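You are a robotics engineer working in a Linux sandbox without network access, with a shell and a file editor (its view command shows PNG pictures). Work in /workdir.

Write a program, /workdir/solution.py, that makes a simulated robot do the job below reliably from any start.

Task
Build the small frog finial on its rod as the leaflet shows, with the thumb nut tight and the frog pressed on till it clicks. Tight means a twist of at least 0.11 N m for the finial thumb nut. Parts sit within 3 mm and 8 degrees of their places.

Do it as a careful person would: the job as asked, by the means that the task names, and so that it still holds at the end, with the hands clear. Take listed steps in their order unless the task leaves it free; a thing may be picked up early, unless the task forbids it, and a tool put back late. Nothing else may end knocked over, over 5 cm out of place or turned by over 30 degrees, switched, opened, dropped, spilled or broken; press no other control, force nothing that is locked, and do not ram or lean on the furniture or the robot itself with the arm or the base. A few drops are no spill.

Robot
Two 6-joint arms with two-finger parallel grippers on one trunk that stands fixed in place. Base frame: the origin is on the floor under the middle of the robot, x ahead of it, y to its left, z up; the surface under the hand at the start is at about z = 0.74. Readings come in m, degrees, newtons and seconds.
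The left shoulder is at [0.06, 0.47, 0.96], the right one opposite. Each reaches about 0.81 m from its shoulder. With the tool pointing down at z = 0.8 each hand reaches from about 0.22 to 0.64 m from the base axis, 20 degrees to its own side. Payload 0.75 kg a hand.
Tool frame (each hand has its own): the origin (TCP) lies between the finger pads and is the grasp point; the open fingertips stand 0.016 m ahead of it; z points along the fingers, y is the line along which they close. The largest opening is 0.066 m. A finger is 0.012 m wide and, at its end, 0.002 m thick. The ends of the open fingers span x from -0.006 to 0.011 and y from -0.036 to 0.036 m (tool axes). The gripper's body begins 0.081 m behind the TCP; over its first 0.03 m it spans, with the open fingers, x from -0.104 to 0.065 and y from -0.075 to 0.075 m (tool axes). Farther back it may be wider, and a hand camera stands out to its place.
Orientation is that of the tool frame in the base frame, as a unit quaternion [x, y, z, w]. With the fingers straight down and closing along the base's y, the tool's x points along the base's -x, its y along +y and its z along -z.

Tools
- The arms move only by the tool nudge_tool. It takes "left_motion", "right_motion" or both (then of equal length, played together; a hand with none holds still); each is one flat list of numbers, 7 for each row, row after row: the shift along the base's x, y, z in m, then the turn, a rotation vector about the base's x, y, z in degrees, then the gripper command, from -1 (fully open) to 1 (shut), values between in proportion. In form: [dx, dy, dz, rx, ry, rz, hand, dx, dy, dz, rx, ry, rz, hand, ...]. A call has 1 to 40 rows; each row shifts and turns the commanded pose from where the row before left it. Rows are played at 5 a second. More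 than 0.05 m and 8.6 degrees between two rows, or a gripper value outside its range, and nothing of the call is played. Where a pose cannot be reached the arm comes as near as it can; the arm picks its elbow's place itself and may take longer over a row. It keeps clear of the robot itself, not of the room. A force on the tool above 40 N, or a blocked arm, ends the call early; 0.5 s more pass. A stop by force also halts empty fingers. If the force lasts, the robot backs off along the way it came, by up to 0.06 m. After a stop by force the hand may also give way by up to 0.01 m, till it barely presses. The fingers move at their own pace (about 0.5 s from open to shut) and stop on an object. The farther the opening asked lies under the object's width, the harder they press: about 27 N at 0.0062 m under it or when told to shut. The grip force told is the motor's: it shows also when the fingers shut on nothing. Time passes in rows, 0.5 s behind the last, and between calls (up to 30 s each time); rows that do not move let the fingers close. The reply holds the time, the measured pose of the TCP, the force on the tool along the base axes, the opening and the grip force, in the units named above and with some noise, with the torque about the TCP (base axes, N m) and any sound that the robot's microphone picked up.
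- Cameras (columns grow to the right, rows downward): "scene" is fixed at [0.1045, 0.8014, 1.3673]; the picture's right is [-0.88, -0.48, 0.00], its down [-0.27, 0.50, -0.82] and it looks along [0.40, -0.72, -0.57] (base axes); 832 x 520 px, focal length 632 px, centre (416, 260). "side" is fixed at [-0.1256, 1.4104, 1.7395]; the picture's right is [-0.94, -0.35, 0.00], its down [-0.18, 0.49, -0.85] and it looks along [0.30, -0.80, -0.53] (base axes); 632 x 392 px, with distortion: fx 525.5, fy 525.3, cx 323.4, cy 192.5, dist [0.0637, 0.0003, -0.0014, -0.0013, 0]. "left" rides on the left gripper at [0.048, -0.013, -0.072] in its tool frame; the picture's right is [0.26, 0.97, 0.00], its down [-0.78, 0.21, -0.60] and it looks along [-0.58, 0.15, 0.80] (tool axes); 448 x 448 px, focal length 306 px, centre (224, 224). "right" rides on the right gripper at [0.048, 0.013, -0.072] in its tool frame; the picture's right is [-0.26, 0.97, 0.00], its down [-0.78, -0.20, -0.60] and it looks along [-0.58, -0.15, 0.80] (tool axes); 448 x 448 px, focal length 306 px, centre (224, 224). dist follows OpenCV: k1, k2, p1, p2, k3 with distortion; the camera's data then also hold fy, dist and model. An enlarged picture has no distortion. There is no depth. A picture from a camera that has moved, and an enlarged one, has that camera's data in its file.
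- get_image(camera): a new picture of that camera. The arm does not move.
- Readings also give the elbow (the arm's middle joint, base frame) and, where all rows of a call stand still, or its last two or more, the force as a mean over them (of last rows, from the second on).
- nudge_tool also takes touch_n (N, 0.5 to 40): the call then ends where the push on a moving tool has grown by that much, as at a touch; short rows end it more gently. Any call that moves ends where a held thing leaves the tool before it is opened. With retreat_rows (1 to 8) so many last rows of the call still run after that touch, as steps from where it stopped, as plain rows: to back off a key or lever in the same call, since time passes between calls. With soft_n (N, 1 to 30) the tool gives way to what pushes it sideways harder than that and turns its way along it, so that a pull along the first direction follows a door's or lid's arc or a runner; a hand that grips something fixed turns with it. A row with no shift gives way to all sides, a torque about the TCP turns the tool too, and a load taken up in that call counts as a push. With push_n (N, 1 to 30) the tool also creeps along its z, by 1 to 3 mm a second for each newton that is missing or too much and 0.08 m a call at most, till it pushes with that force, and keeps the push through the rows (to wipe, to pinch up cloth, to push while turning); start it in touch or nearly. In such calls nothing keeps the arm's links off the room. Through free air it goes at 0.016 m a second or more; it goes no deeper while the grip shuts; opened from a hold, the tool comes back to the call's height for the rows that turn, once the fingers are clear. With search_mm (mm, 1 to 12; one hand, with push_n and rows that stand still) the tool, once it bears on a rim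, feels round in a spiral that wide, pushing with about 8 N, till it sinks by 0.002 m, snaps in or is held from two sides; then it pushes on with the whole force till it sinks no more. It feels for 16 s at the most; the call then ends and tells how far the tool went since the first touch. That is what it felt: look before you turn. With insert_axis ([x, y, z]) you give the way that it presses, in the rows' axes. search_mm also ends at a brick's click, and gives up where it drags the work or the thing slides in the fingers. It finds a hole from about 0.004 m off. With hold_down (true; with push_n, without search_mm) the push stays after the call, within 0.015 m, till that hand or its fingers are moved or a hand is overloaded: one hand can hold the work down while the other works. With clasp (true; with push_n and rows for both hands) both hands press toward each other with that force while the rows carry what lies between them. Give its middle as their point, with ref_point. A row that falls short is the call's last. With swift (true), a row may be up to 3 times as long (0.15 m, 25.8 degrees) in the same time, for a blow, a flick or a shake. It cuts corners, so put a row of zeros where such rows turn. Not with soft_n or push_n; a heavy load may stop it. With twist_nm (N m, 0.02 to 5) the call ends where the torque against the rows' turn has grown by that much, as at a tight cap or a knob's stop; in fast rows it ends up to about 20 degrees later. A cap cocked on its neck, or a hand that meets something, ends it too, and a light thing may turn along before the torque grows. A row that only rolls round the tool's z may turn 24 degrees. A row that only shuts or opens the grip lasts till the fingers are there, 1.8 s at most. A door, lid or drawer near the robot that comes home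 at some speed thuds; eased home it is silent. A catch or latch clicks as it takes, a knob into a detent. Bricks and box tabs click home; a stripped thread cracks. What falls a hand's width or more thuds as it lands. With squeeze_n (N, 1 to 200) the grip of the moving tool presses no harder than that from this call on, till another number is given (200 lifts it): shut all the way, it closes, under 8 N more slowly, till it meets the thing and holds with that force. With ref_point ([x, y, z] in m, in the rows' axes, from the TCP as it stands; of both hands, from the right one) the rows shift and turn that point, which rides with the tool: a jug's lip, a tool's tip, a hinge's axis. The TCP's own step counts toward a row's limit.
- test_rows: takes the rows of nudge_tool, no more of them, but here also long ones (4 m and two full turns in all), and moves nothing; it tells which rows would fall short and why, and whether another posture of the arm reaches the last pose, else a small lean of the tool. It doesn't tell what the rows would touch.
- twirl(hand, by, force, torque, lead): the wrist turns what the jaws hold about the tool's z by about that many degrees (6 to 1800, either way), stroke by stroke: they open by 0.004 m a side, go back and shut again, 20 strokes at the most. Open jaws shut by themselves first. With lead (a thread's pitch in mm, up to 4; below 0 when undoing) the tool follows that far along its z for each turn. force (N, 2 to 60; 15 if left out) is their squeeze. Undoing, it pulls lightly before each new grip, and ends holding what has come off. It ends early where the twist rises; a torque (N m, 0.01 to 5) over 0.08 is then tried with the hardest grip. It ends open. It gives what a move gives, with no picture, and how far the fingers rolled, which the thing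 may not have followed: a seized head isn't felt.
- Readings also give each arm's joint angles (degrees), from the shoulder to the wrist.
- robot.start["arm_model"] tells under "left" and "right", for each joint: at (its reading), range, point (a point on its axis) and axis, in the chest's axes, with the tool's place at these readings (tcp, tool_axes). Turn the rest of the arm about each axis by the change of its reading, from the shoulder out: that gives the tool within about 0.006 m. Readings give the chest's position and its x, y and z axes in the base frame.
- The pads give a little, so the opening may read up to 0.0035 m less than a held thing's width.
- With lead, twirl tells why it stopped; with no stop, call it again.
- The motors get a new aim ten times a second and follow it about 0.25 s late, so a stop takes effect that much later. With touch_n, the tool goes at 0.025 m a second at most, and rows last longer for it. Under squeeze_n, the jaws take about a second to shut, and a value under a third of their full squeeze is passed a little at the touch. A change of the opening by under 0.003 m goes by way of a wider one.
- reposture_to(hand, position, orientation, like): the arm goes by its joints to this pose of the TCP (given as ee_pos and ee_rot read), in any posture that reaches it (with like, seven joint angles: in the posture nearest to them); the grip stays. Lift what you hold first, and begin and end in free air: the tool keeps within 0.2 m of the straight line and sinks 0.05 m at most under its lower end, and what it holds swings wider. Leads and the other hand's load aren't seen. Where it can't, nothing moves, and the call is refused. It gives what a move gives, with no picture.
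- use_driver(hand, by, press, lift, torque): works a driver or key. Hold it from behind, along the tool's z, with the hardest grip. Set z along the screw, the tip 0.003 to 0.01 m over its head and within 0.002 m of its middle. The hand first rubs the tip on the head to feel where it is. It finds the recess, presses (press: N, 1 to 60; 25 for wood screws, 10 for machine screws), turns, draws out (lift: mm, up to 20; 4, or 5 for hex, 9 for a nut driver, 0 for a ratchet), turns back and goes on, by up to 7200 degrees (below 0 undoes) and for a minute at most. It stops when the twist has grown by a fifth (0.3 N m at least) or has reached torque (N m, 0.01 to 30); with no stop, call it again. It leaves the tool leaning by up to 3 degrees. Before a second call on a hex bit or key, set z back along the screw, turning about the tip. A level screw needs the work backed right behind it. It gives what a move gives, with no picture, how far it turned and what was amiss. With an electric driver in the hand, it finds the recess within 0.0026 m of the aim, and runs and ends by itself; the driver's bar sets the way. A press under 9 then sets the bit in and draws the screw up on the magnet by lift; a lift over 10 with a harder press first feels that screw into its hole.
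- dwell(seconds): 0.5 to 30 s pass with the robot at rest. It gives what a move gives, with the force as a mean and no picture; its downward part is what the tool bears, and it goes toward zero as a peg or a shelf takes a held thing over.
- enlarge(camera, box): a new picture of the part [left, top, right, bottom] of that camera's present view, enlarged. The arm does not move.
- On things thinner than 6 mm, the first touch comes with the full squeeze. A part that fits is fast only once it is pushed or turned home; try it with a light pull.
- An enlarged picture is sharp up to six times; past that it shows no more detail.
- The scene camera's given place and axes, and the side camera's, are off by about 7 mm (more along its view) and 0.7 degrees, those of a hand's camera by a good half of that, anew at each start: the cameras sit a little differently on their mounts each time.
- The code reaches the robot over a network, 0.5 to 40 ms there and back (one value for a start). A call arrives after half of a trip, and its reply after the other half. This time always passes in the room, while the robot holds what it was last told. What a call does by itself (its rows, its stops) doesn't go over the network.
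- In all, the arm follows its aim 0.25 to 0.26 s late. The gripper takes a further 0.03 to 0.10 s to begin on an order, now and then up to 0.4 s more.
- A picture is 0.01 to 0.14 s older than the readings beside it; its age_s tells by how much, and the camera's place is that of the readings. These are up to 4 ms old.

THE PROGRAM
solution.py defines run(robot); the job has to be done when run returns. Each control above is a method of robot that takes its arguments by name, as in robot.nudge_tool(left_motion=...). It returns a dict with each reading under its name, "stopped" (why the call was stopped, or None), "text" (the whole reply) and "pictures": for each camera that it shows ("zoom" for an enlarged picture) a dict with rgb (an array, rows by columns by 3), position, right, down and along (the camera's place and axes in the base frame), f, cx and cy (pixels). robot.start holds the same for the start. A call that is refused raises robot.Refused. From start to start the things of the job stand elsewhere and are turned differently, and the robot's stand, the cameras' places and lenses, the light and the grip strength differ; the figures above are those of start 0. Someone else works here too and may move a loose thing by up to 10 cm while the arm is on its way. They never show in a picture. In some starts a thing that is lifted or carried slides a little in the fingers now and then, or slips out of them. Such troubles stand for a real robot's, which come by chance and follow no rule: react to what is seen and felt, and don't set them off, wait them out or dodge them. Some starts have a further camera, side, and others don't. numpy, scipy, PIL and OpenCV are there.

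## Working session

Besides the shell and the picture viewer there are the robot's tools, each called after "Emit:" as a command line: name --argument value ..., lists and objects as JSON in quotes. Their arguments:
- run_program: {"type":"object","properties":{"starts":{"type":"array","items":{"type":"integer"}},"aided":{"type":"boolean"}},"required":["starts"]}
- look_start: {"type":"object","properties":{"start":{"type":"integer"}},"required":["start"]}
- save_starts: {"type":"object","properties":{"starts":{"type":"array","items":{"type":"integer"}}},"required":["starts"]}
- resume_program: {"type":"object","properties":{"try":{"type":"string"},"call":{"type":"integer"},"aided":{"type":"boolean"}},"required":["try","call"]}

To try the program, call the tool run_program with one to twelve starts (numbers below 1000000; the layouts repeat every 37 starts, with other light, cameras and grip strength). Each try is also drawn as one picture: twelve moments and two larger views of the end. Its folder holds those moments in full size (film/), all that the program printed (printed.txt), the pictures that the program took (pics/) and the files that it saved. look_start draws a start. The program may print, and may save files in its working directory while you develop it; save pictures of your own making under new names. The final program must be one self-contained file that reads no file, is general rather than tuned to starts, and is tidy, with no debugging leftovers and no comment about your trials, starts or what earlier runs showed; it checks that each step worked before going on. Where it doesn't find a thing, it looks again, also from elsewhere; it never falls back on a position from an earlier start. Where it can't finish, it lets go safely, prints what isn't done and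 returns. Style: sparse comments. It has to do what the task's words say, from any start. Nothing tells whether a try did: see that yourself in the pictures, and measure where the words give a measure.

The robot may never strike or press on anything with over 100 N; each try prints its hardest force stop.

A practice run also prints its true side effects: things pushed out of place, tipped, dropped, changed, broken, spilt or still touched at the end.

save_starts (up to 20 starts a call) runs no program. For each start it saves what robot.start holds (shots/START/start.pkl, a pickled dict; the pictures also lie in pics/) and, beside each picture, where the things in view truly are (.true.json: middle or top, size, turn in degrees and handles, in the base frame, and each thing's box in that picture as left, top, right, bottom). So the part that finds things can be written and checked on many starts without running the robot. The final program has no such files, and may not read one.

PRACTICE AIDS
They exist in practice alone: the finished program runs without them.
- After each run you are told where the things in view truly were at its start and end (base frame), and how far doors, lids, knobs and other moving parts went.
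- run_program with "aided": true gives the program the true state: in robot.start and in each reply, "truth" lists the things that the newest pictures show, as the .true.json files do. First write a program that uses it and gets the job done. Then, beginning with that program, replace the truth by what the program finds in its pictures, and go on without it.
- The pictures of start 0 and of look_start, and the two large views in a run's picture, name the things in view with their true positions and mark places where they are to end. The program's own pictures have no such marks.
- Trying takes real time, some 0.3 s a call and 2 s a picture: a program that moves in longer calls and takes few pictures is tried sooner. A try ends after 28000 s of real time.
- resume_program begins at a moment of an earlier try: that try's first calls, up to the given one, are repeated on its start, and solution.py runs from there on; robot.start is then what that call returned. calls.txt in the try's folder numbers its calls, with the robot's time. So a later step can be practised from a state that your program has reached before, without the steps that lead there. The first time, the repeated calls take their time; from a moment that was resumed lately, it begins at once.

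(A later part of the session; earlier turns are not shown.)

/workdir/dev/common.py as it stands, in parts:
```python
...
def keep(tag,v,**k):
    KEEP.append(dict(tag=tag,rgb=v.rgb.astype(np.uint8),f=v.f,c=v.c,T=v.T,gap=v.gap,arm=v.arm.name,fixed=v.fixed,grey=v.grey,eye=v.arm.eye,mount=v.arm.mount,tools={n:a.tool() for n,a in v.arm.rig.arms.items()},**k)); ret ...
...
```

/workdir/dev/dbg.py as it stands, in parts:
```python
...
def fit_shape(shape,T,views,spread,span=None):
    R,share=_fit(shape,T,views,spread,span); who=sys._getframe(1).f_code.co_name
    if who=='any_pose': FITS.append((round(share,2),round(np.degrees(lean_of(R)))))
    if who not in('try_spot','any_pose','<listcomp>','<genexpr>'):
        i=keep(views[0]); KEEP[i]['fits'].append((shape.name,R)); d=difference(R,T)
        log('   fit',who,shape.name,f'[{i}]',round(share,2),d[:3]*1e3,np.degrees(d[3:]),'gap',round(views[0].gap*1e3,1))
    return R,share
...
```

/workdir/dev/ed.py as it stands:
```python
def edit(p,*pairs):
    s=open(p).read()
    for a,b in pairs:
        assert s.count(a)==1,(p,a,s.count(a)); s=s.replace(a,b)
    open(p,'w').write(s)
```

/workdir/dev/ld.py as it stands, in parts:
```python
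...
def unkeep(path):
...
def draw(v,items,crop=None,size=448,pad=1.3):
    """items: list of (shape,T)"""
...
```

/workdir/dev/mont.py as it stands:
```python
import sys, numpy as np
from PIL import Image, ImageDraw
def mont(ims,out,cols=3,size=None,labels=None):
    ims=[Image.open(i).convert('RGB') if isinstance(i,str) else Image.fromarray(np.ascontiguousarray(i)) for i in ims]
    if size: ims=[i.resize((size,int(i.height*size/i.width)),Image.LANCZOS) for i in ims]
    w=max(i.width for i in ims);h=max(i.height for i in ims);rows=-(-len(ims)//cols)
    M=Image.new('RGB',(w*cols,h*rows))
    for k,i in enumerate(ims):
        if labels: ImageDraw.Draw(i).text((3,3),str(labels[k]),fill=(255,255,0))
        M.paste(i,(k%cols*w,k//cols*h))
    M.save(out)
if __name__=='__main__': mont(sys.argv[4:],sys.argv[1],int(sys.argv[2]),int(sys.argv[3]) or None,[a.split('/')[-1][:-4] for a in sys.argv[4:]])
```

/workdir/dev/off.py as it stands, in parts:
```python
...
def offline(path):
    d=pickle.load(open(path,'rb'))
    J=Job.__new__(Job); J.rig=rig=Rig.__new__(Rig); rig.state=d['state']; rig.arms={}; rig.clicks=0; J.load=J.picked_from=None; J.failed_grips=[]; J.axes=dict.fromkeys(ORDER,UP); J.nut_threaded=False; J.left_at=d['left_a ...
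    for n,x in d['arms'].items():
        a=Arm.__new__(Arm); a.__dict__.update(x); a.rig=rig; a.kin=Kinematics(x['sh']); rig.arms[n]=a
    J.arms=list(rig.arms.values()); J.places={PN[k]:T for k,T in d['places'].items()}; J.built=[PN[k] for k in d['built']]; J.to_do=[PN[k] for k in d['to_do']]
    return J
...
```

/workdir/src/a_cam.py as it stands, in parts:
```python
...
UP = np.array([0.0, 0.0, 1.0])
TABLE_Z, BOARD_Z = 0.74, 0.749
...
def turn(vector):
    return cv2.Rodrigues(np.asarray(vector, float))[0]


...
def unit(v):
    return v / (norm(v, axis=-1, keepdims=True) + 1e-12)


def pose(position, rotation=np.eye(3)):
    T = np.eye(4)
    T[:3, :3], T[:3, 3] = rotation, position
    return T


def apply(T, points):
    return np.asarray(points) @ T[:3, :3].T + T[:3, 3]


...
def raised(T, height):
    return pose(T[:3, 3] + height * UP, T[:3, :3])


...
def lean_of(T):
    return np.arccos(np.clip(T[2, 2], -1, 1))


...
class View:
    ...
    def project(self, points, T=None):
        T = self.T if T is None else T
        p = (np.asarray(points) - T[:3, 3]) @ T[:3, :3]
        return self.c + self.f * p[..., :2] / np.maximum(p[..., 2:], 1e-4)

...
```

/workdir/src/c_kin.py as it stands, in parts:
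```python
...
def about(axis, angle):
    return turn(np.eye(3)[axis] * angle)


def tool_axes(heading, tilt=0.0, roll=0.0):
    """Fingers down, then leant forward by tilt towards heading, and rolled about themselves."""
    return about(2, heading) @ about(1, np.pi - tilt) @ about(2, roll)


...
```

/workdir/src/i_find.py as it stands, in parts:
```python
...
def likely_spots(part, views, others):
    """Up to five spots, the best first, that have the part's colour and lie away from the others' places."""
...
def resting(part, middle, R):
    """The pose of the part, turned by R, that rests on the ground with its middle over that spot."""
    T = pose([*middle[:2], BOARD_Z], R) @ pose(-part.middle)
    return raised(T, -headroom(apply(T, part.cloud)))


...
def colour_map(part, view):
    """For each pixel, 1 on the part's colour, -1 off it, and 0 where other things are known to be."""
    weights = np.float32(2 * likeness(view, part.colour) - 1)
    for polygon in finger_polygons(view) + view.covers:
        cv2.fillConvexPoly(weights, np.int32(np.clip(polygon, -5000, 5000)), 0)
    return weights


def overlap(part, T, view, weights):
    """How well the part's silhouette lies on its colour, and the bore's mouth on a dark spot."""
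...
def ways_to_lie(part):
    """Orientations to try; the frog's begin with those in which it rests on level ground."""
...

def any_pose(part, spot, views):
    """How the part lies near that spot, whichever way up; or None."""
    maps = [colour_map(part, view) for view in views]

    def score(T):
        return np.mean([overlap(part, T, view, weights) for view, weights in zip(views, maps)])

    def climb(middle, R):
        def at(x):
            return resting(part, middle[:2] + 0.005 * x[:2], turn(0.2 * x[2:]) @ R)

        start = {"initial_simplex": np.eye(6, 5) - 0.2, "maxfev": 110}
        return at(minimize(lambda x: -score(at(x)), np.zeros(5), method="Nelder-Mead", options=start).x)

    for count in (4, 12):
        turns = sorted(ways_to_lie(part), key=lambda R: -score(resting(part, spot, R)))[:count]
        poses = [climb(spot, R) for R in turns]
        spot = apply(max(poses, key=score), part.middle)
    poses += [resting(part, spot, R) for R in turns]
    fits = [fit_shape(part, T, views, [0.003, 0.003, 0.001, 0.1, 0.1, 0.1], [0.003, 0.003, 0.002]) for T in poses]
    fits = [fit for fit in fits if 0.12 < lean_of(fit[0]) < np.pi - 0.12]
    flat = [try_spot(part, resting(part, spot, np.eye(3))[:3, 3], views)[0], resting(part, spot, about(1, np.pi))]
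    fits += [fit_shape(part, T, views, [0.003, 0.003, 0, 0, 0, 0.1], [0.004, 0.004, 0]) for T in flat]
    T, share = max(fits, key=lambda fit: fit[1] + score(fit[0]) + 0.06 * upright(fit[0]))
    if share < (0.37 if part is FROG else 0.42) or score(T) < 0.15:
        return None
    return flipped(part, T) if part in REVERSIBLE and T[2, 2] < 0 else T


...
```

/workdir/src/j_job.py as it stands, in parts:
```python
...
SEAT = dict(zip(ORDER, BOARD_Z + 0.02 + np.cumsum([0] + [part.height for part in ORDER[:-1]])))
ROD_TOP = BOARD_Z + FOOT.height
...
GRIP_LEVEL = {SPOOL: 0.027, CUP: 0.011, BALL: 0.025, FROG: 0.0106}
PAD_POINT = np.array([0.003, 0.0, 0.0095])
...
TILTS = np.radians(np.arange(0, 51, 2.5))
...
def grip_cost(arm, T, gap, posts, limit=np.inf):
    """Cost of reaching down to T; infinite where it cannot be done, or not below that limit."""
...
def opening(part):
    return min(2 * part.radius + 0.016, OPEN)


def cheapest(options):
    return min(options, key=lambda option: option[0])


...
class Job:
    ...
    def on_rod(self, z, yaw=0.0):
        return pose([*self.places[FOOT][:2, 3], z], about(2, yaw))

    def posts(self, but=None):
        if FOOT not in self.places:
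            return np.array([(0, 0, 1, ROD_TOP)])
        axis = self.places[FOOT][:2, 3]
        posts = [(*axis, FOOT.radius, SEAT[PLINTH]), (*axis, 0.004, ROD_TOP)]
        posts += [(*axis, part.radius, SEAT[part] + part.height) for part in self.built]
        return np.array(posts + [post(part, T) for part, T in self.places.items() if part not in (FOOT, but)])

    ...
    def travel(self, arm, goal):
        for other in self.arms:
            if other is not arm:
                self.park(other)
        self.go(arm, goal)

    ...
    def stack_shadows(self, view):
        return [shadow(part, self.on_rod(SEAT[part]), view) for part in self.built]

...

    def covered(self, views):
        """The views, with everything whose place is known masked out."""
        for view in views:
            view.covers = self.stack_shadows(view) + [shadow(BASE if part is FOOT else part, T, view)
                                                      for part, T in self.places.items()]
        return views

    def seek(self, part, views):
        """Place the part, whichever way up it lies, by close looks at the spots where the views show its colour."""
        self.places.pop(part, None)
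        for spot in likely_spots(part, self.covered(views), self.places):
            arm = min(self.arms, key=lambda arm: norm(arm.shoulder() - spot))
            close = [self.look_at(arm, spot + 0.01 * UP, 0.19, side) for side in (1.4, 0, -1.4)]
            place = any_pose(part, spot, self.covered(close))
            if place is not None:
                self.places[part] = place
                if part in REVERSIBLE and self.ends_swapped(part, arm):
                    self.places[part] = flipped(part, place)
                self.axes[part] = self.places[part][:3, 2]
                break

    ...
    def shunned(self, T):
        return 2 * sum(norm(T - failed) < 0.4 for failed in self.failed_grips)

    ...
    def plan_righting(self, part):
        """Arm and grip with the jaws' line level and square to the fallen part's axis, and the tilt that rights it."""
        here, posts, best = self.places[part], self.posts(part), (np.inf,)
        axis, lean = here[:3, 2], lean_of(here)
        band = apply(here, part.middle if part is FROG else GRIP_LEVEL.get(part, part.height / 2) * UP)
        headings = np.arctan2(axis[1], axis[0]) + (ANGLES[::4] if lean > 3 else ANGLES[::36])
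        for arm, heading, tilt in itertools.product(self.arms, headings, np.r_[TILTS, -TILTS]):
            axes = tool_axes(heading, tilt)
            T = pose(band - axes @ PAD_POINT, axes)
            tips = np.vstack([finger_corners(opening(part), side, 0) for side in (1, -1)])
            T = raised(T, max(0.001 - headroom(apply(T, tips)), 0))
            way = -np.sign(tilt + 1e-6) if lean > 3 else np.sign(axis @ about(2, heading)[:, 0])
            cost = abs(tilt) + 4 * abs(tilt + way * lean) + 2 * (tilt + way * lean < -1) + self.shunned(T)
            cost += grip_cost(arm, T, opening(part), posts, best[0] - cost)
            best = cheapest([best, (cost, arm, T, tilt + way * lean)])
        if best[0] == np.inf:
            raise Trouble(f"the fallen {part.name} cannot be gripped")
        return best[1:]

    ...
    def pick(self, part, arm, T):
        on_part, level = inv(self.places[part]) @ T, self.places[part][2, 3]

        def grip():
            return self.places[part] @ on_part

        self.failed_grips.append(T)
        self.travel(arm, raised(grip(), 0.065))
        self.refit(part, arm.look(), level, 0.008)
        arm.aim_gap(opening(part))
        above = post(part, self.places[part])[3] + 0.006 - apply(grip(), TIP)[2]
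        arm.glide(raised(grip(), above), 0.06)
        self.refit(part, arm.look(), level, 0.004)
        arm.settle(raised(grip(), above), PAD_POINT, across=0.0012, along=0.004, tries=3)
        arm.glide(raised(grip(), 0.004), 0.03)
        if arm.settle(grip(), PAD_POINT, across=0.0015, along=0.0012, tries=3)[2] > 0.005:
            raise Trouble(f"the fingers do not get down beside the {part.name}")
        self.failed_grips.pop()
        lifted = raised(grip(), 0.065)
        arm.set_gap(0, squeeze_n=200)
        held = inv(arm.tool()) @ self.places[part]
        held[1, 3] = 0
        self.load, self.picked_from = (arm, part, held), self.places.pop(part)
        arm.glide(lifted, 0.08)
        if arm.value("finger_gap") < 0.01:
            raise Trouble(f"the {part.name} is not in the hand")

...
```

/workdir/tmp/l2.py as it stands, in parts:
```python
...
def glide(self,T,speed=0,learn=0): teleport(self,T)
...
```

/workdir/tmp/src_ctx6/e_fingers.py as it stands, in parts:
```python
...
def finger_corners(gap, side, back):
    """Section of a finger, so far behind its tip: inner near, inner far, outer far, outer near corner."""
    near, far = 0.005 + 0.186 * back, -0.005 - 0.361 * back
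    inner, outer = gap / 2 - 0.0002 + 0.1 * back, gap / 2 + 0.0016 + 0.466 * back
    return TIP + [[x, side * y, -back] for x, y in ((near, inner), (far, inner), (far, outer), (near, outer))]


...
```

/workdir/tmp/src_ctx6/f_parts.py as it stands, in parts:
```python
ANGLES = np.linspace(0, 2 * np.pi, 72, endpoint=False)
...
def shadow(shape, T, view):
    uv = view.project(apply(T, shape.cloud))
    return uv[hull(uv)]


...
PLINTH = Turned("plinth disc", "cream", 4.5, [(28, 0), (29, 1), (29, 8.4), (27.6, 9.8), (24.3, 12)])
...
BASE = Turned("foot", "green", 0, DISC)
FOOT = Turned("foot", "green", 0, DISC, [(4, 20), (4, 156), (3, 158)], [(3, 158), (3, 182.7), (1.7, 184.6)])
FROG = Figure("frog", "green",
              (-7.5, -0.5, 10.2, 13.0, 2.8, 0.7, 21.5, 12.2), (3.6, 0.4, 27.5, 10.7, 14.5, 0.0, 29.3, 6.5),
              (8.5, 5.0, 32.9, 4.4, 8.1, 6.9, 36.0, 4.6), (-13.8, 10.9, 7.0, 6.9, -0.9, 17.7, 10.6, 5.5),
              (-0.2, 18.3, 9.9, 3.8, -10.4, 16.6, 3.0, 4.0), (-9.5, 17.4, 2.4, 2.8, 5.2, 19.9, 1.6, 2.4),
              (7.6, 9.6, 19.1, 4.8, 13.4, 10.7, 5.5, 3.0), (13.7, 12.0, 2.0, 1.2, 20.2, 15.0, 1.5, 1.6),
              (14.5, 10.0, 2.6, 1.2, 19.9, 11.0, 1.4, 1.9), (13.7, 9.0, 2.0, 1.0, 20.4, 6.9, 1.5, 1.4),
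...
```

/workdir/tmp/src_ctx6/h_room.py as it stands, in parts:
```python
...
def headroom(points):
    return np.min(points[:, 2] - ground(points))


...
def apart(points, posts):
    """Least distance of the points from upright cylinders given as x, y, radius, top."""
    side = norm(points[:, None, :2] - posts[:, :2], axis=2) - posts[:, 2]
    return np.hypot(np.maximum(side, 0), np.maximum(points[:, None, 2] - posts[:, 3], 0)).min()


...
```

```bash
cd /workdir; head -60 runs/047_start61/log.txt | cut -c1-220; cat dev/kv.py dev/off.py dev/ld.py
```

```text
   3     7.5    nofix 1
   4    12.7    nofix 2
  14    52.7 take_stock  
  14    52.7    option foot 0.83 [ 95.5 -46.3] 0
  14    52.7    option plinth disc 0.81 [-104.7 -274.9] 0
  14    52.7    option waisted spool 0.7 [-43.7 234.8] 0
  14    52.7    option bead ring 0.81 [-159.5   20.3] 0
  14    52.7    option flared cup 0.2 [-52.5 311.1] 0
  14    52.7    option flared cup 0.78 [ 114.2 -231.6] 0
  14    52.7    option finial ball 0.62 [-137.9  275.2] 0
  14    52.7    option finial ball 0.26 [ -14.7 -232.3] 0
  14    52.7    option finial ball 0.21 [ 59.2 -43.4] 0
  14    52.7    option finial ball 0.2 [ 73.4 -78.4] 0
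  14    52.7    option neck collar 0.7 [ 29.6 180.8] 0
  14    52.7    option thumb nut 0.81 [-51.9 313. ] 0
  14    52.7    option lily pad 0.69 [ 57.8 268.8] 0
  14    52.7    option frog 0.72 [ -10.1 -230.1] -43
  15    66.4    fit refit foot [12] 0.8 [-0.3 -0.5 -0. ] [0. 0. 0.] gap 66.3
  15    66.4 mount plinth disc
  15    66.4 pick plinth disc right [-103.2 -275.8  765.5]
  16    70.2    fit refit plinth disc [13] 0.81 [ 0.   0.1 -0. ] [ 0.  0. -0.] gap 66.3
  17    72.5    fit refit plinth disc [14] 0.82 [ 0. -0. -0.] [-0. -0.  0.] gap 66.3
  22    79.4    fit in_hand plinth disc [15] 0.82 [-0.5  0.1 -0.3] [-0.3 -0.6  0.1] gap 54.3
  22    79.4 thread 0.1309
  23    85.7    REPLY nudge_tool stopped in row 25 (right hand): the held thing left the tool; the commanded pose is now the measured one ['heard: thud', 'stopped in row 25 (right hand): the held thing left the tool; the
  24    86.5 TROUBLE in thread the right arm was stopped on its way (stopped in row 25 (right hand): the held thing left the tool; the commanded pose is now the measured one)
  24    86.5 recover plinth disc 
  24    86.5 withdraw left
  26    88.5 withdraw right
  43   152.3 take_stock  
  43   152.3    option foot 0.76 [ 95.5 -46.3] 0
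  43   152.3    option plinth disc 0.22 [ 65.5 -73.2] 0
  43   152.3    option plinth disc 0.1 [ 116.7 -177.4] 0
  43   152.3    option plinth disc 0.15 [ 140.4 -318.9] 0
  43   152.3    option plinth disc 0.07 [  77.3 -291.4] 0
  43   152.3    option plinth disc 0.09 [-161.9 -542.1] 0
  43   152.3    option waisted spool 0.72 [-43.6 235.6] 0
  43   152.3    option bead ring 0.72 [-159.5   20.3] 0
  43   152.3    option flared cup 0.21 [-51.3 309.9] 0
  43   152.3    option flared cup 0.77 [ 114.2 -231.7] 0
  43   152.3    option finial ball 0.63 [-137.8  275.3] 0
  43   152.3    option finial ball 0.29 [ -12.1 -235.1] 0
  43   152.3    option finial ball 0.19 [ 52.6 -32.8] 0
  43   152.3    option finial ball 0.28 [ 75.9 -12.3] 0
  43   152.3    option neck collar 0.69 [ 29.5 181.3] 0
  43   152.3    option thumb nut 0.79 [-51.9 312.8] 0
  43   152.3    option lily pad 0.69 [ 57.7 269. ] 0
  43   152.3    option frog 0.73 [ -10.  -230.3] -42
  43   152.3 seen_on_rod plinth disc
  45   166.4    fit refit foot [28] 0.73 [-0.4 -0.6 -0. ] [0. 0. 0.] gap 65.7
  45   166.4    fit seen_on_rod plinth disc [28] 0.14 [0.  0.  8.4] [-0.  0. -0.] gap 65.7
  47   176.2    fit refit foot [29] 0.66 [-0.  -0.6 -0. ] [ 0. -0. -0.] gap 66.1
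  47   176.2    fit seen_on_rod plinth disc [29] 0.22 [ 0.   0.  -4.5] [-0. -0.  0.] gap 66.1
  47   176.2 seek plinth disc 
  51   204.1    option plinth disc 0.2 [ 201.3 -257.4] 0
  51   204.1    any_pose plinth disc [ 104. -172.  749.] [30, 31, 32] None [(0.16, 0), (0.14, 112), (0.14, 106), (0.14, 105)]
  55   233.4    option plinth disc 0.04 [ 222.  -363.8] 0
  55   233.4    any_pose plinth disc [ 152. -304.  749.] [33, 34, 35] None [(0.04, 180), (0.04, 136), (0.04, 129), (0.04, 128)]
  59   263.3    option plinth disc 0.04 [  -5.2 -445.4] 0
  59   263.3    any_pose plinth disc [  72. -276.  749.] [36, 37, 38] None [(0.1, 108), (0.1, 107), (0.1, 72), (0.1, 69)]
exec(open('dev/ld.py').read())
# usage: kv.py run idx...   (c suffix = crop, r = raw)
D=pickle.load(open(glob.glob(f'runs/{sys.argv[1]}*/keep.pkl')[0],'rb')); PN={p.name:p for p in ORDER+[FOOT]}; ims=[]
for a in sys.argv[2:]:
    pickle.dump([D[int(a.rstrip('cr'))]],open('tmp/one.pkl','wb')); v=unkeep('tmp/one.pkl')[0]; v.covers=[]
    if v.fits and 'r' not in a: ims.append(draw(v,[(PN[n],T) for n,T in v.fits[::-1]],None if a.endswith('c') else (np.array([224,224]),224)))
    else: ims.append(u8(v))
mont(ims,'tmp/a.png',min(4,len(ims)),400,labels=sys.argv[2:])
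exec(open('/workdir/dev/ld.py').read())
PN={p.name:p for p in ORDER+[FOOT]}
def offline(path):
    d=pickle.load(open(path,'rb'))
    J=Job.__new__(Job); J.rig=rig=Rig.__new__(Rig); rig.state=d['state']; rig.arms={}; rig.clicks=0; J.load=J.picked_from=None; J.failed_grips=[]; J.axes=dict.fromkeys(ORDER,UP); J.nut_threaded=False; J.left_at=d['left_at']
    for n,x in d['arms'].items():
        a=Arm.__new__(Arm); a.__dict__.update(x); a.rig=rig; a.kin=Kinematics(x['sh']); rig.arms[n]=a
    J.arms=list(rig.arms.values()); J.places={PN[k]:T for k,T in d['places'].items()}; J.built=[PN[k] for k in d['built']]; J.to_do=[PN[k] for k in d['to_do']]
    return J
def teleport(a,T):
    F=a.kin.forward(a.joints_for(T)); a.rig.state[a.name+'_ee_pos']=F[:3,3]; a.rig.state[a.name+'_ee_rot']=Rotation.from_matrix(F[:3,:3]).as_quat()
import glob, json, pickle, sys, numpy as np
from PIL import Image
sys.path.insert(0,'/workdir/dev')
from mont import mont
for _f in sorted(glob.glob('/workdir/src/*.py')): exec(compile(open(_f).read(),_f,'exec'))
np.set_printoptions(suppress=True,linewidth=170,precision=2)
def loadpic(p):
    d=json.load(open(p[:-4]+'.json')); d['rgb']=np.array(Image.open(p).convert('RGB')); return d
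def start(s): return pickle.load(open(f'/workdir/shots/{s}/start.pkl','rb'))
def truth(s):
    th={}
    for f in glob.glob(f'/workdir/shots/{s}/pics/*.true.json'):
        for t in json.load(open(f))['things']: th[t['name']]=t
    return th
class Dummy: pass
def unkeep(path):
    out=[]
    for d in pickle.load(open(path,'rb')):
        if 'jpg' in d: d['rgb']=cv2.imdecode(d['jpg'],1)
        v=View(dict(rgb=d['rgb'],f=d['f'],cx=d['c'][0],cy=d['c'][1],position=d['T'][:3,3],right=d['T'][:3,0],down=d['T'][:3,1],along=d['T'][:3,2]))
        for k in d:
            if k not in('rgb','f','c','T','arm'): setattr(v,k,d[k])
        v.arm=Dummy(); v.arm.name=d['arm']; v.arm.eye=d['eye']; v.arm.mount=d['mount']; v.arm.side=SIDE[d['arm']]; out.append(v)
    return out
def u8(v): return np.ascontiguousarray(v.rgb.astype(np.uint8))
def draw(v,items,crop=None,size=448,pad=1.3):
    """items: list of (shape,T)"""
    uvs=[v.project(apply(T,contour(s,T,v)[0])) for s,T in items]
    allp=np.vstack(uvs+[v.project([items[0][1][:3,3]])])
    if crop is None:
        c=(allp.min(0)+allp.max(0))/2; h=max(np.ptp(allp,axis=0).max()/2*pad,12)
    else: c,h=crop
    k=size/(2*h); M=np.array([[k,0,(-(c[0]-h)+.5)*k-.5],[0,k,(-(c[1]-h)+.5)*k-.5]])
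    im=cv2.warpAffine(u8(v),M,(size,size),flags=cv2.INTER_CUBIC)
    for uv,col in zip(uvs,[(255,0,0),(0,255,255),(255,0,255),(255,255,0)]*5):
        for p in (uv-(c-h))*k-.5: cv2.circle(im,tuple(int(round(x*16)) for x in p),16,col,-1,cv2.LINE_AA,4)
    return im
```

View /workdir/runs/047_start61/film.png

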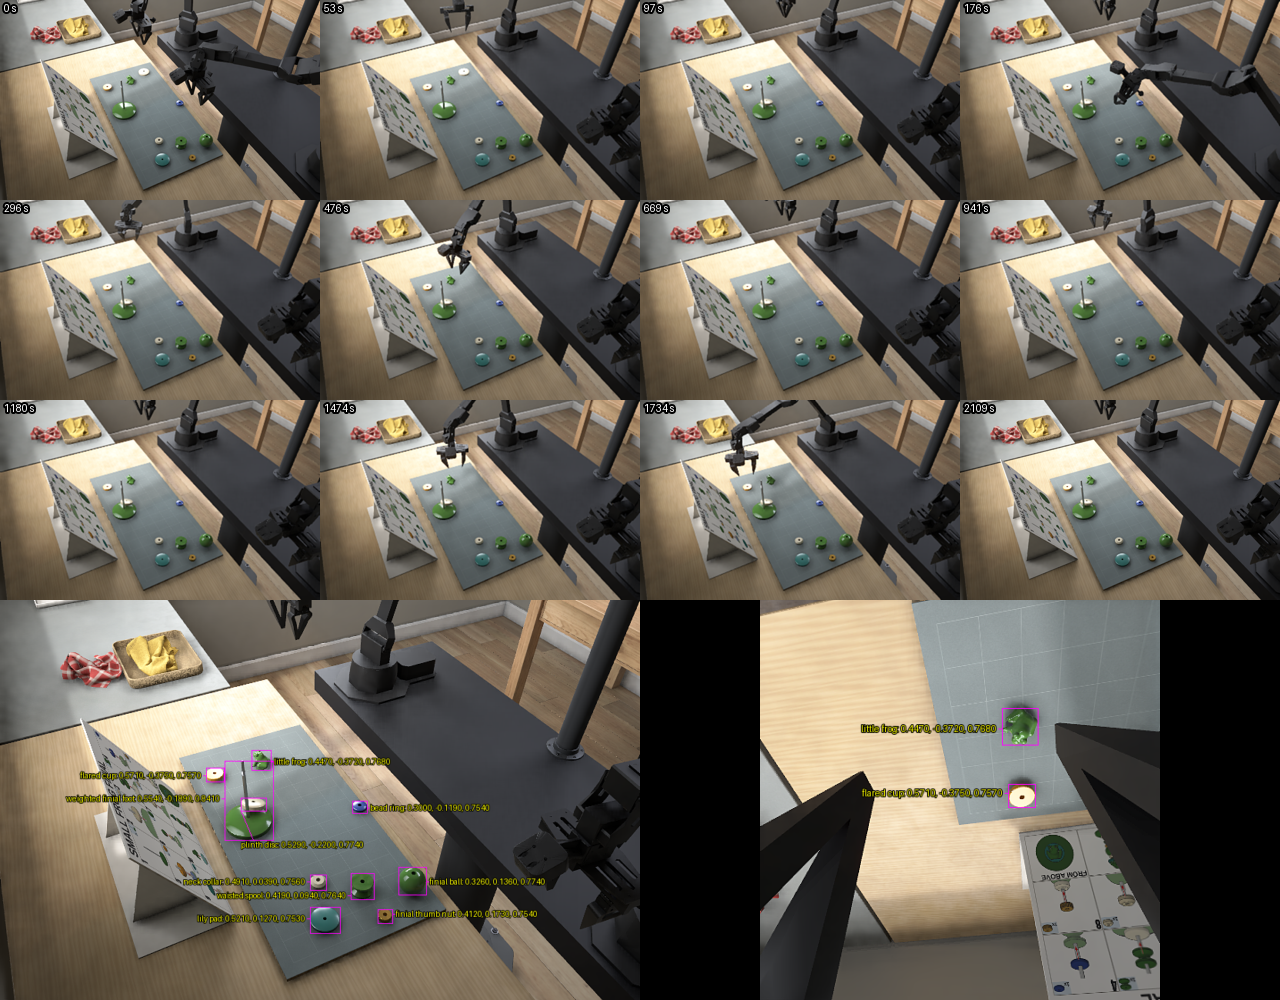

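```bash
cd /workdir && for f in runs/03[3-9]*/log.txt runs/04*/log.txt; do grep -H -B3 -E "REPLY.*(left the tool)" $f | grep -E "REPLY|thread|pick|put_down|hover" | cut -c1-150 | sed 's/runs.//; s/.log.txt//' ; done; python3 dev/kv.py 047_start61 28r 29r 30r 31r 32r 22r 23r 24r
```

```text
033_start4: 178   387.2    REPLY nudge_tool stopped in row 7 (left hand): the held thing left the tool; the commanded pose is now the mea
033_start6- 178   431.0 pick finial ball left 0.1309 -0.6436
033_start6: 184   442.9    REPLY nudge_tool stopped in row 7 (left hand): the held thing left the tool; the commanded pose is now the mea
034_start0- 162   410.6 pick neck collar right 0.6545 2.1528
034_start0: 173   437.0    REPLY nudge_tool stopped in row 7 (right hand): the held thing left the tool; the commanded pose is now the me
034_start0: 584  1032.0    REPLY nudge_tool stopped in row 3 (left hand): the held thing left the tool; the commanded pose is now the mea
034_start11: 351   641.0    REPLY nudge_tool stopped in row 3 (right hand): the held thing left the tool; the commanded pose is now the m
034_start15: 223   474.6    REPLY nudge_tool stopped in row 3 (left hand): the held thing left the tool; the commanded pose is now the me
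034_start15: 343   625.0    REPLY nudge_tool stopped in row 3 (left hand): the held thing left the tool; the commanded pose is now the me
034_start15: 440   751.6    REPLY nudge_tool stopped in row 2 (left hand): the held thing left the tool; the commanded pose is now the me
034_start15: 442   753.7    REPLY nudge_tool stopped in row 3 (left hand): the held thing left the tool; the commanded pose is now the me
034_start5: 241   529.4    REPLY nudge_tool stopped in row 7 (left hand): the held thing left the tool; the commanded pose is now the mea
034_start5- 433   796.6 thread 0.2182
034_start5: 434   799.5    REPLY nudge_tool stopped in row 9 (left hand): the held thing left the tool; the commanded pose is now the mea
034_start7: 248   499.5    REPLY nudge_tool stopped in row 3 (left hand): the held thing left the tool; the commanded pose is now the mea
034_start7: 495   812.6    REPLY nudge_tool stopped in row 3 (left hand): the held thing left the tool; the commanded pose is now the mea
034_start8:  93   229.9    REPLY nudge_tool stopped in row 7 (right hand): the held thing left the tool; the commanded pose is now the me
034_start9: 179   418.4    REPLY nudge_tool stopped in row 7 (left hand): the held thing left the tool; the commanded pose is now the mea
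037_start12- 145   429.3 thread 0.6109
037_start12: 146   432.5    REPLY nudge_tool stopped in row 9 (left hand): the held thing left the tool; the commanded pose is now the me
037_start12- 247   714.5 thread 0.5672
037_start12: 248   718.0    REPLY nudge_tool stopped in row 10 (right hand): the held thing left the tool; the commanded pose is now the 
037_start17- 137   322.8 pick finial ball right [-46.  148.6 783.8]
037_start17: 146   345.4    REPLY nudge_tool stopped in row 7 (right hand): the held thing left the tool; the commanded pose is now the m
037_start18: 280   645.8    REPLY nudge_tool stopped in row 5 (right hand): the held thing left the tool; the commanded pose is now the m
037_start18: 428   835.2    REPLY nudge_tool stopped in row 5 (right hand): the held thing left the tool; the commanded pose is now the m
037_start5- 110   261.8 thread 0.2618
037_start5: 111   265.1    REPLY nudge_tool stopped in row 9 (left hand): the held thing left the tool; the commanded pose is now the mea
038_start41:  79   260.0    REPLY nudge_tool stopped in row 7 (left hand): the held thing left the tool; the commanded pose is now the me
038_start41- 237   823.1 pick waisted spool left [  0.7 300.7 779.8]
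038_start41: 246   848.1    REPLY nudge_tool stopped in row 7 (left hand): the held thing left the tool; the commanded pose is now the me
038_start41- 314  1055.6 pick flared cup right [-132.9 -271.8  769.8]
038_start41: 324  1075.6    REPLY nudge_tool stopped in row 7 (right hand): the held thing left the tool; the commanded pose is now the m
038_start41- 709  1900.7 pick frog left [-43.1  97.1 769.2]
038_start41: 718  1921.2    REPLY nudge_tool stopped in row 7 (left hand): the held thing left the tool; the commanded pose is now the me
038_start50: 316  1096.9    REPLY nudge_tool stopped in row 7 (right hand): the held thing left the tool; the commanded pose is now the m
044_start122: 288   549.1    REPLY nudge_tool stopped in row 3 (right hand): the held thing left the tool; the commanded pose is now the 
044_start157: 178   406.6    REPLY nudge_tool stopped in row 7 (left hand): the held thing left the tool; the commanded pose is now the m
044_start157: 221   465.3    REPLY nudge_tool stopped in row 7 (left hand): the held thing left the tool; the commanded pose is now the m
044_start80-  33   105.6 pick plinth disc left [-44.7  -0.4 766.2]
044_start80:  43   128.8    REPLY nudge_tool stopped in row 7 (left hand): the held thing left the tool; the commanded pose is now the me
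044_start80- 192   489.8 pick finial ball left [-141.3  294.3  783.8]
044_start80: 198   502.1    REPLY nudge_tool stopped in row 7 (left hand): the held thing left the tool; the commanded pose is now the me
044_start80- 459  1056.0 pick lily pad left [-146.8   22.7  765.5]
044_start80: 467  1071.5    REPLY nudge_tool stopped in row 7 (left hand): the held thing left the tool; the commanded pose is now the me
045_start196: 186   562.6    REPLY nudge_tool stopped in row 7 (right hand): the held thing left the tool; the commanded pose is now the 
045_start196- 392  1096.7 pick thumb nut right [ 84.2 -14.9 919.7]
045_start196: 401  1111.0    REPLY nudge_tool stopped in row 7 (right hand): the held thing left the tool; the commanded pose is now the 
046_start20-  46   125.5 thread 0.2182
046_start20:  47   127.9    REPLY nudge_tool stopped in row 7 (left hand): the held thing left the tool; the commanded pose is now the me
046_start20- 163   418.8 pick finial ball right [-133.6 -173.4  783.7]
046_start20: 173   443.0    REPLY nudge_tool stopped in row 7 (right hand): the held thing left the tool; the commanded pose is now the m
046_start21- 171   375.9 TROUBLE in pick the neck collar is not in the hand
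046_start21: 172   376.8    REPLY nudge_tool stopped in row 2 (left hand): the held thing left the tool; the commanded pose is now the me
046_start22-  34   107.0 pick waisted spool right [ 42.7  82.2 785.5]
046_start22:  42   121.5    REPLY nudge_tool stopped in row 7 (right hand): the held thing left the tool; the commanded pose is now the m
046_start23: 443   759.6    REPLY nudge_tool stopped in row 4 (left hand): the held thing left the tool; the commanded pose is now the me
047_start61-  22    79.4 thread 0.1309
047_start61:  23    85.7    REPLY nudge_tool stopped in row 25 (right hand): the held thing left the tool; the commanded pose is now the 
```

View /workdir/tmp/a.png

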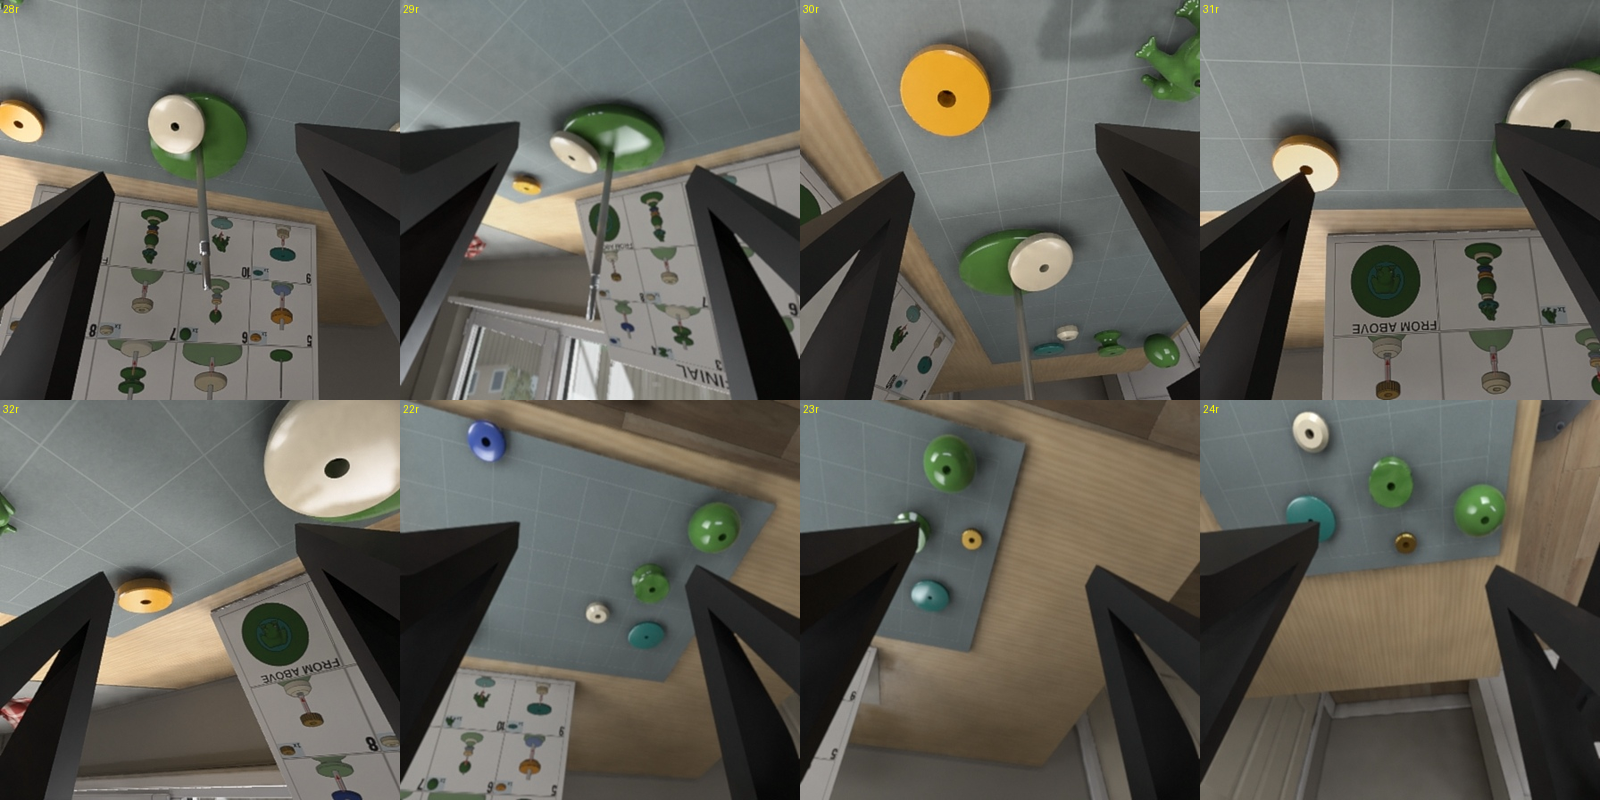

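```bash
cd /workdir && cat > tmp/f1.py <<'E'
exec(open('dev/off.py').read())
V=unkeep('runs/047_start61/keep.pkl')
J=offline('runs/047_start61/mount_disc.pkl')
vs=[V[i] for i in (28,29,30,32)]
for v in vs: v.covers=[]
T=pose([J.places[FOOT][0,3]-.025,J.places[FOOT][1,3]-.031,.768])
for k in range(3):
    T,sh=fit_shape(PLINTH,T,vs,[.005]*3+[.2]*3,[.005]*3); print(sh,(T[:3,3]-J.places[FOOT][:3,3])*1e3,np.degrees(lean_of(T)),T[:3,2])
mont([draw(v,[(PLINTH,T),(FOOT,J.places[FOOT])],(v.project(T[:3,3]),90)) for v in vs],'tmp/a.png',4,400)
E
python3 tmp/f1.py; grep -h -A12 '"plinth disc"' runs/047_start61/pics/*true.json | tail -30 | tr -d '\n ' ; cat dev/common.py | head -40
```

```text
0.3616116083027338 [-23.84 -29.41  18.65] 5.246787472229327 [-0.08 -0.05  1.  ]
0.8474271800054722 [-23.05 -28.47  19.36] 21.725114826009115 [-0.23 -0.29  0.93]
0.8586691411885211 [-23.05 -28.48  19.36] 21.705703361661527 [-0.23 -0.29  0.93]

import pickle
np.set_printoptions(suppress=True,linewidth=170,precision=2)
KEEP=[]
def keep(tag,v,**k):
    KEEP.append(dict(tag=tag,rgb=v.rgb.astype(np.uint8),f=v.f,c=v.c,T=v.T,gap=v.gap,arm=v.arm.name,fixed=v.fixed,grey=v.grey,eye=v.arm.eye,mount=v.arm.mount,tools={n:a.tool() for n,a in v.arm.rig.arms.items()},**k)); return v
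def dump(): pickle.dump(KEEP,open('keep.pkl','wb')); pickle.dump(LOG,open('log.pkl','wb'))
def park0(a):
    a.glide(pose([*a.tool()[:2,3],max(1.02,a.tool()[2,3])],a.tool()[:3,:3]))
    p=a.shoulder()+[.27,-.05*a.side,.1]; a.glide(pose(p,tool_axes(a.heading(p))))
def boot(robot):
    rig=Rig(robot)
    truth={t['name']:t for t in robot.start['truth']}
    B=np.array(truth['finial project board']['centre'])*[1,1,0]
    for a in rig.arms.values():
        a.origin=B.copy(); v=a.view(robot.start['pictures'][a.name]); a.locate(v); keep('start',v)
    for a in rig.arms.values(): park0(a)
    for a in rig.arms.values():
        vs=[]
        for p,hd,tilt,roll in (((-.13,.25,1.05),0,0,0),((-.13,.05,1.05),0,0,0),((-.1,.15,1.0),-.8,.3,0),((-.05,.1,1.0),-.7,0,-.8),((0,.25,1.0),-.5,-.2,1.2)):
            a.glide(pose(np.multiply(p,[1,a.side,1]),tool_axes(hd*a.side,tilt,roll*a.side))); vs.append(keep('survey',a.look()))
        print('fingers',calibrate_fingers(a,vs),a.errors[12:])
        park0(a)
    yaw=np.mean([a.errors[5] for a in rig.arms.values()])
    rig.toW=lambda c: about(2,yaw)@(np.array(c)-B)
    rig.truth=truth
    return rig
def aim(a,target,dist,heading,tilt,roll=0):
    R=tool_axes(heading,tilt,roll); return pose(np.asarray(target)-R@(a.eye[:3,3]+a.eye[:3,2]*dist),R)

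def settle(a,T,n=4,tol=.0008):
    for i in range(n):
        a.glide(T); e=difference(a.tool(),T)
        if norm(e[:2])<tol and abs(e[2])<2*tol: break
    return e*1e3
def up(T,dz): return moved(T,np.r_[0,0,dz,0,0,0])
def grasp_pose(a,xy,tipz,tilt,roll=0):
    R=tool_axes(a.heading(xy),tilt,roll); return pose(np.r_[xy[:2],BOARD_Z+tipz]-R@TIP,R)
TIPZ={'plinth disc':.002,'waisted spool':.02,'bead ring':.0015,'flared cup':.004,'finial ball':.019,'neck collar':.002,'lily pad':.0015,'finial thumb nut':.002,'little frog':.003}
def from_dir(a,target,dist,azimuth,polar):grep: runs/047_start61/pics/*true.json: No such file or directory
```

View /workdir/tmp/a.png

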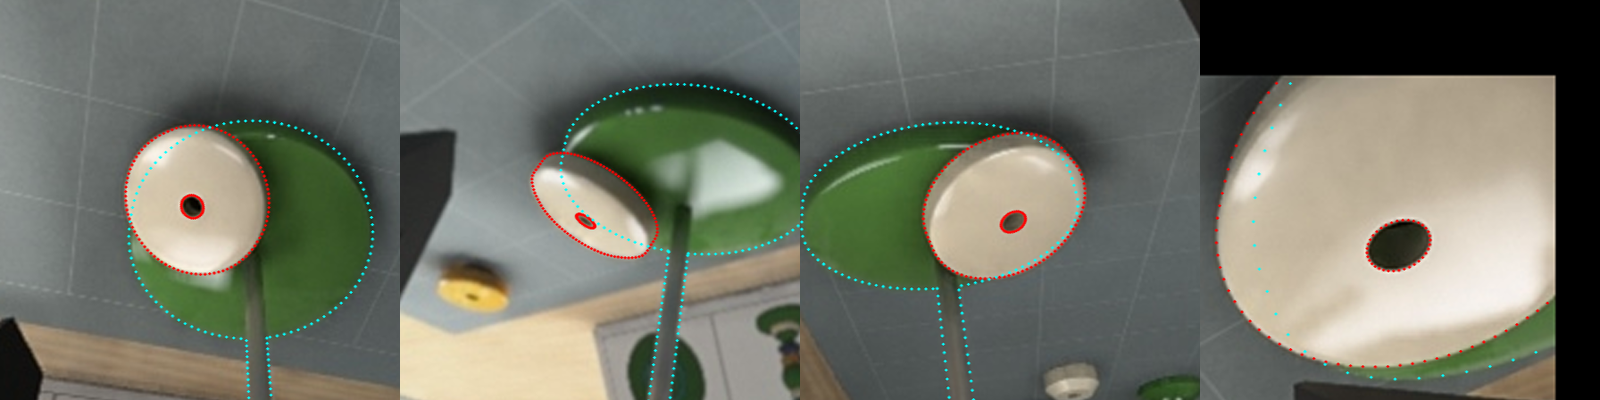

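```bash
cd /workdir && cp -r src tmp/src_047 && cat dev/ed.py && python3 - <<'E'
exec(open('dev/ed.py').read())
edit('src/i_find.py',
('''def any_pose(part, spot, views):
    """How the part lies near that spot, whichever way up; or None."""
    maps = [colour_map(part, view) for view in views]

    def score(T):
        return np.mean([overlap(part, T, view, weights) for view, weights in zip(views, maps)])

    def climb(middle, R):
        def at(x):
            return resting(part, middle[:2] + 0.005 * x[:2], turn(0.2 * x[2:]) @ R)

        start = {"initial_simplex": np.eye(6, 5) - 0.2, "maxfev": 110}
        return at(minimize(lambda x: -score(at(x)), np.zeros(5), method="Nelder-Mead", options=start).x)

    for count in (4, 12):
        turns = sorted(ways_to_lie(part), key=lambda R: -score(resting(part, spot, R)))[:count]
        poses = [climb(spot, R) for R in turns]
        spot = apply(max(poses, key=score), part.middle)
    poses += [resting(part, spot, R) for R in turns]
    fits = [fit_shape(part, T, views, [0.003, 0.003, 0.001, 0.1, 0.1, 0.1], [0.003, 0.003, 0.002]) for T in poses]
    fits = [fit for fit in fits if 0.12 < lean_of(fit[0]) < np.pi - 0.12]
''','''def any_pose(part, spot, views, propped):
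    """How the part lies near that spot, whichever way up, and raised if something may prop it there; or None."""
    maps = [colour_map(part, view) for view in views]

    def score(T):
        return np.mean([overlap(part, T, view, weights) for view, weights in zip(views, maps)])

    def lying(middle, R):
        T = resting(part, middle, R)
        return raised(T, propped * max(middle[2] - apply(T, part.middle)[2], 0))

    def climb(middle, R):
        def at(x):
            return lying(middle + 0.005 * np.r_[x[:2], x[5:].sum()], turn(0.2 * x[2:5]) @ R)

        start = {"initial_simplex": np.eye(6 + propped, 5 + propped) - 0.2, "maxfev": 110 + 50 * propped}
        return at(minimize(lambda x: -score(at(x)), np.zeros(5 + propped), method="Nelder-Mead", options=start).x)

    spot = spot + (0.01 + part.height / 2) * UP
    for count in (4, 12):
        turns = sorted(ways_to_lie(part), key=lambda R: -score(lying(spot, R)))[:count]
        poses = [climb(spot, R) for R in turns]
        spot = apply(max(poses, key=score), part.middle)
    poses += [lying(spot, R) for R in turns]
    spread = [0.003, 0.003, 0.003 if propped else 0.001, 0.1, 0.1, 0.1]
    fits = [fit_shape(part, T, views, spread, [0.003, 0.003, 0.002]) for T in poses]
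    fits = [fit for fit in fits if 0.12 < lean_of(fit[0]) < np.pi - 0.12 or headroom(apply(fit[0], part.cloud)) > 0.005]
'''))
edit('src/j_job.py',
('''posts = [(*axis, FOOT.radius, SEAT[PLINTH]), (*axis, 0.004, ROD_TOP)]''',
 '''posts = [(*axis, FOOT.radius, BOARD_Z + BASE.height), (*axis, 0.04, SEAT[PLINTH]), (*axis, 0.004, ROD_TOP)]'''),
('''    def covered(self, views):
        """The views, with everything whose place is known masked out."""
        for view in views:
            view.covers = self.stack_shadows(view) + [shadow(BASE if part is FOOT else part, T, view)
                                                      for part, T in self.places.items()]
        return views
''','''    def loose(self):
        return {part: T for part, T in self.places.items() if part is not FOOT}

    def covered(self, part, views):
        """The views with the known things masked out; the foot, on which the part may lie, only if they look alike."""
        things = [*self.loose().items()] + [(BASE, self.places[FOOT])] * (part.colour == FOOT.colour)
        for view in views:
            view.covers = self.stack_shadows(view) + [shadow(thing, T, view) for thing, T in things]
        return views
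'''),
('''likely_spots(part, self.covered(views), self.places):''','''likely_spots(part, self.covered(part, views), self.loose()):'''),
('''            place = any_pose(part, spot, self.covered(close))
            if place is not None:
''','''            propped = apart(spot[None], self.posts()) < part.radius
            place = any_pose(part, spot, self.covered(part, close), int(propped))
            if place is not None and norm(self.off_rod(apply(place, part.middle))) > 0.012:
'''),
('''    def posts(self, but=None):''','''    def off_rod(self, point):
        return point - self.on_rod(point[2])[:3, 3]

    def posts(self, but=None):'''),
('''        """Arm and grip with the jaws' line level and square to the fallen part's axis, and the tilt that rights it."""
        here, posts, best = self.places[part], self.posts(part), (np.inf,)
        axis, lean = here[:3, 2], lean_of(here)
        band = apply(here, part.middle if part is FROG else GRIP_LEVEL.get(part, part.height / 2) * UP)
        headings = np.arctan2(axis[1], axis[0]) + (ANGLES[::4] if lean > 3 else ANGLES[::36])
        for arm, heading, tilt in itertools.product(self.arms, headings, np.r_[TILTS, -TILTS]):
            axes = tool_axes(heading, tilt)
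            T = pose(band - axes @ PAD_POINT, axes)
            tips = np.vstack([finger_corners(opening(part), side, 0) for side in (1, -1)])
            T = raised(T, max(0.001 - headroom(apply(T, tips)), 0))
            way = -np.sign(tilt + 1e-6) if lean > 3 else np.sign(axis @ about(2, heading)[:, 0])
            cost = abs(tilt) + 4 * abs(tilt + way * lean) + 2 * (tilt + way * lean < -1) + self.shunned(T)
            cost += grip_cost(arm, T, opening(part), posts, best[0] - cost)
            best = cheapest([best, (cost, arm, T, tilt + way * lean)])
''','''        """Arm and grip with the jaws' line square to the fallen part's axis, and the tilt that rights it."""
        here, best = self.places[part], (np.inf,)
        axis, posts = here[:3, 2], self.posts(part) - [0, 0, 0.002, 0.005]
        band = apply(here, part.middle if part is FROG else GRIP_LEVEL.get(part, part.height / 2) * UP)
        tips = np.vstack([finger_corners(opening(part), side, 0) for side in (1, -1)])
        for heading, tilt in itertools.product(np.arctan2(axis[1], axis[0]) + ANGLES[::4], np.r_[TILTS, -TILTS]):
            axes = tool_axes(heading, tilt)
            askew = np.arcsin(np.clip(axes[:, 1] @ axis, -1, 1))
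            axes = turn(askew * unit(np.cross(axis, axes[:, 1]))) @ axes
            T, upright_tilt = pose(band - axes @ PAD_POINT, axes), np.arctan2(*(-axis @ axes)[::2])
            least = max(0.001 - headroom(apply(T, tips)), 0)
            for arm, lift in itertools.product(self.arms, least + np.array([0, 0.002, 0.004])):
                cost = abs(tilt) + 4 * abs(upright_tilt) + 2 * (upright_tilt < -1) + 6 * abs(askew) + 300 * lift
                if abs(askew) < 0.5 and lift < 0.006 and cost < best[0]:
                    cost += self.shunned(T) + grip_cost(arm, raised(T, lift), opening(part), posts, best[0] - cost)
                    best = cheapest([best, (cost, arm, raised(T, lift), upright_tilt)])
'''),
('''        self.failed_grips.append(T)
        self.travel(arm, raised(grip(), 0.065))
''','''        self.failed_grips.append(T)
        self.travel(arm, self.aside(arm, part, raised(grip(), 0.065)))
        arm.glide(raised(grip(), 0.065), 0.06)
'''),
)
E
```

```text
def edit(p,*pairs):
    s=open(p).read()
    for a,b in pairs:
        assert s.count(a)==1,(p,a,s.count(a)); s=s.replace(a,b)
    open(p,'w').write(s)
```

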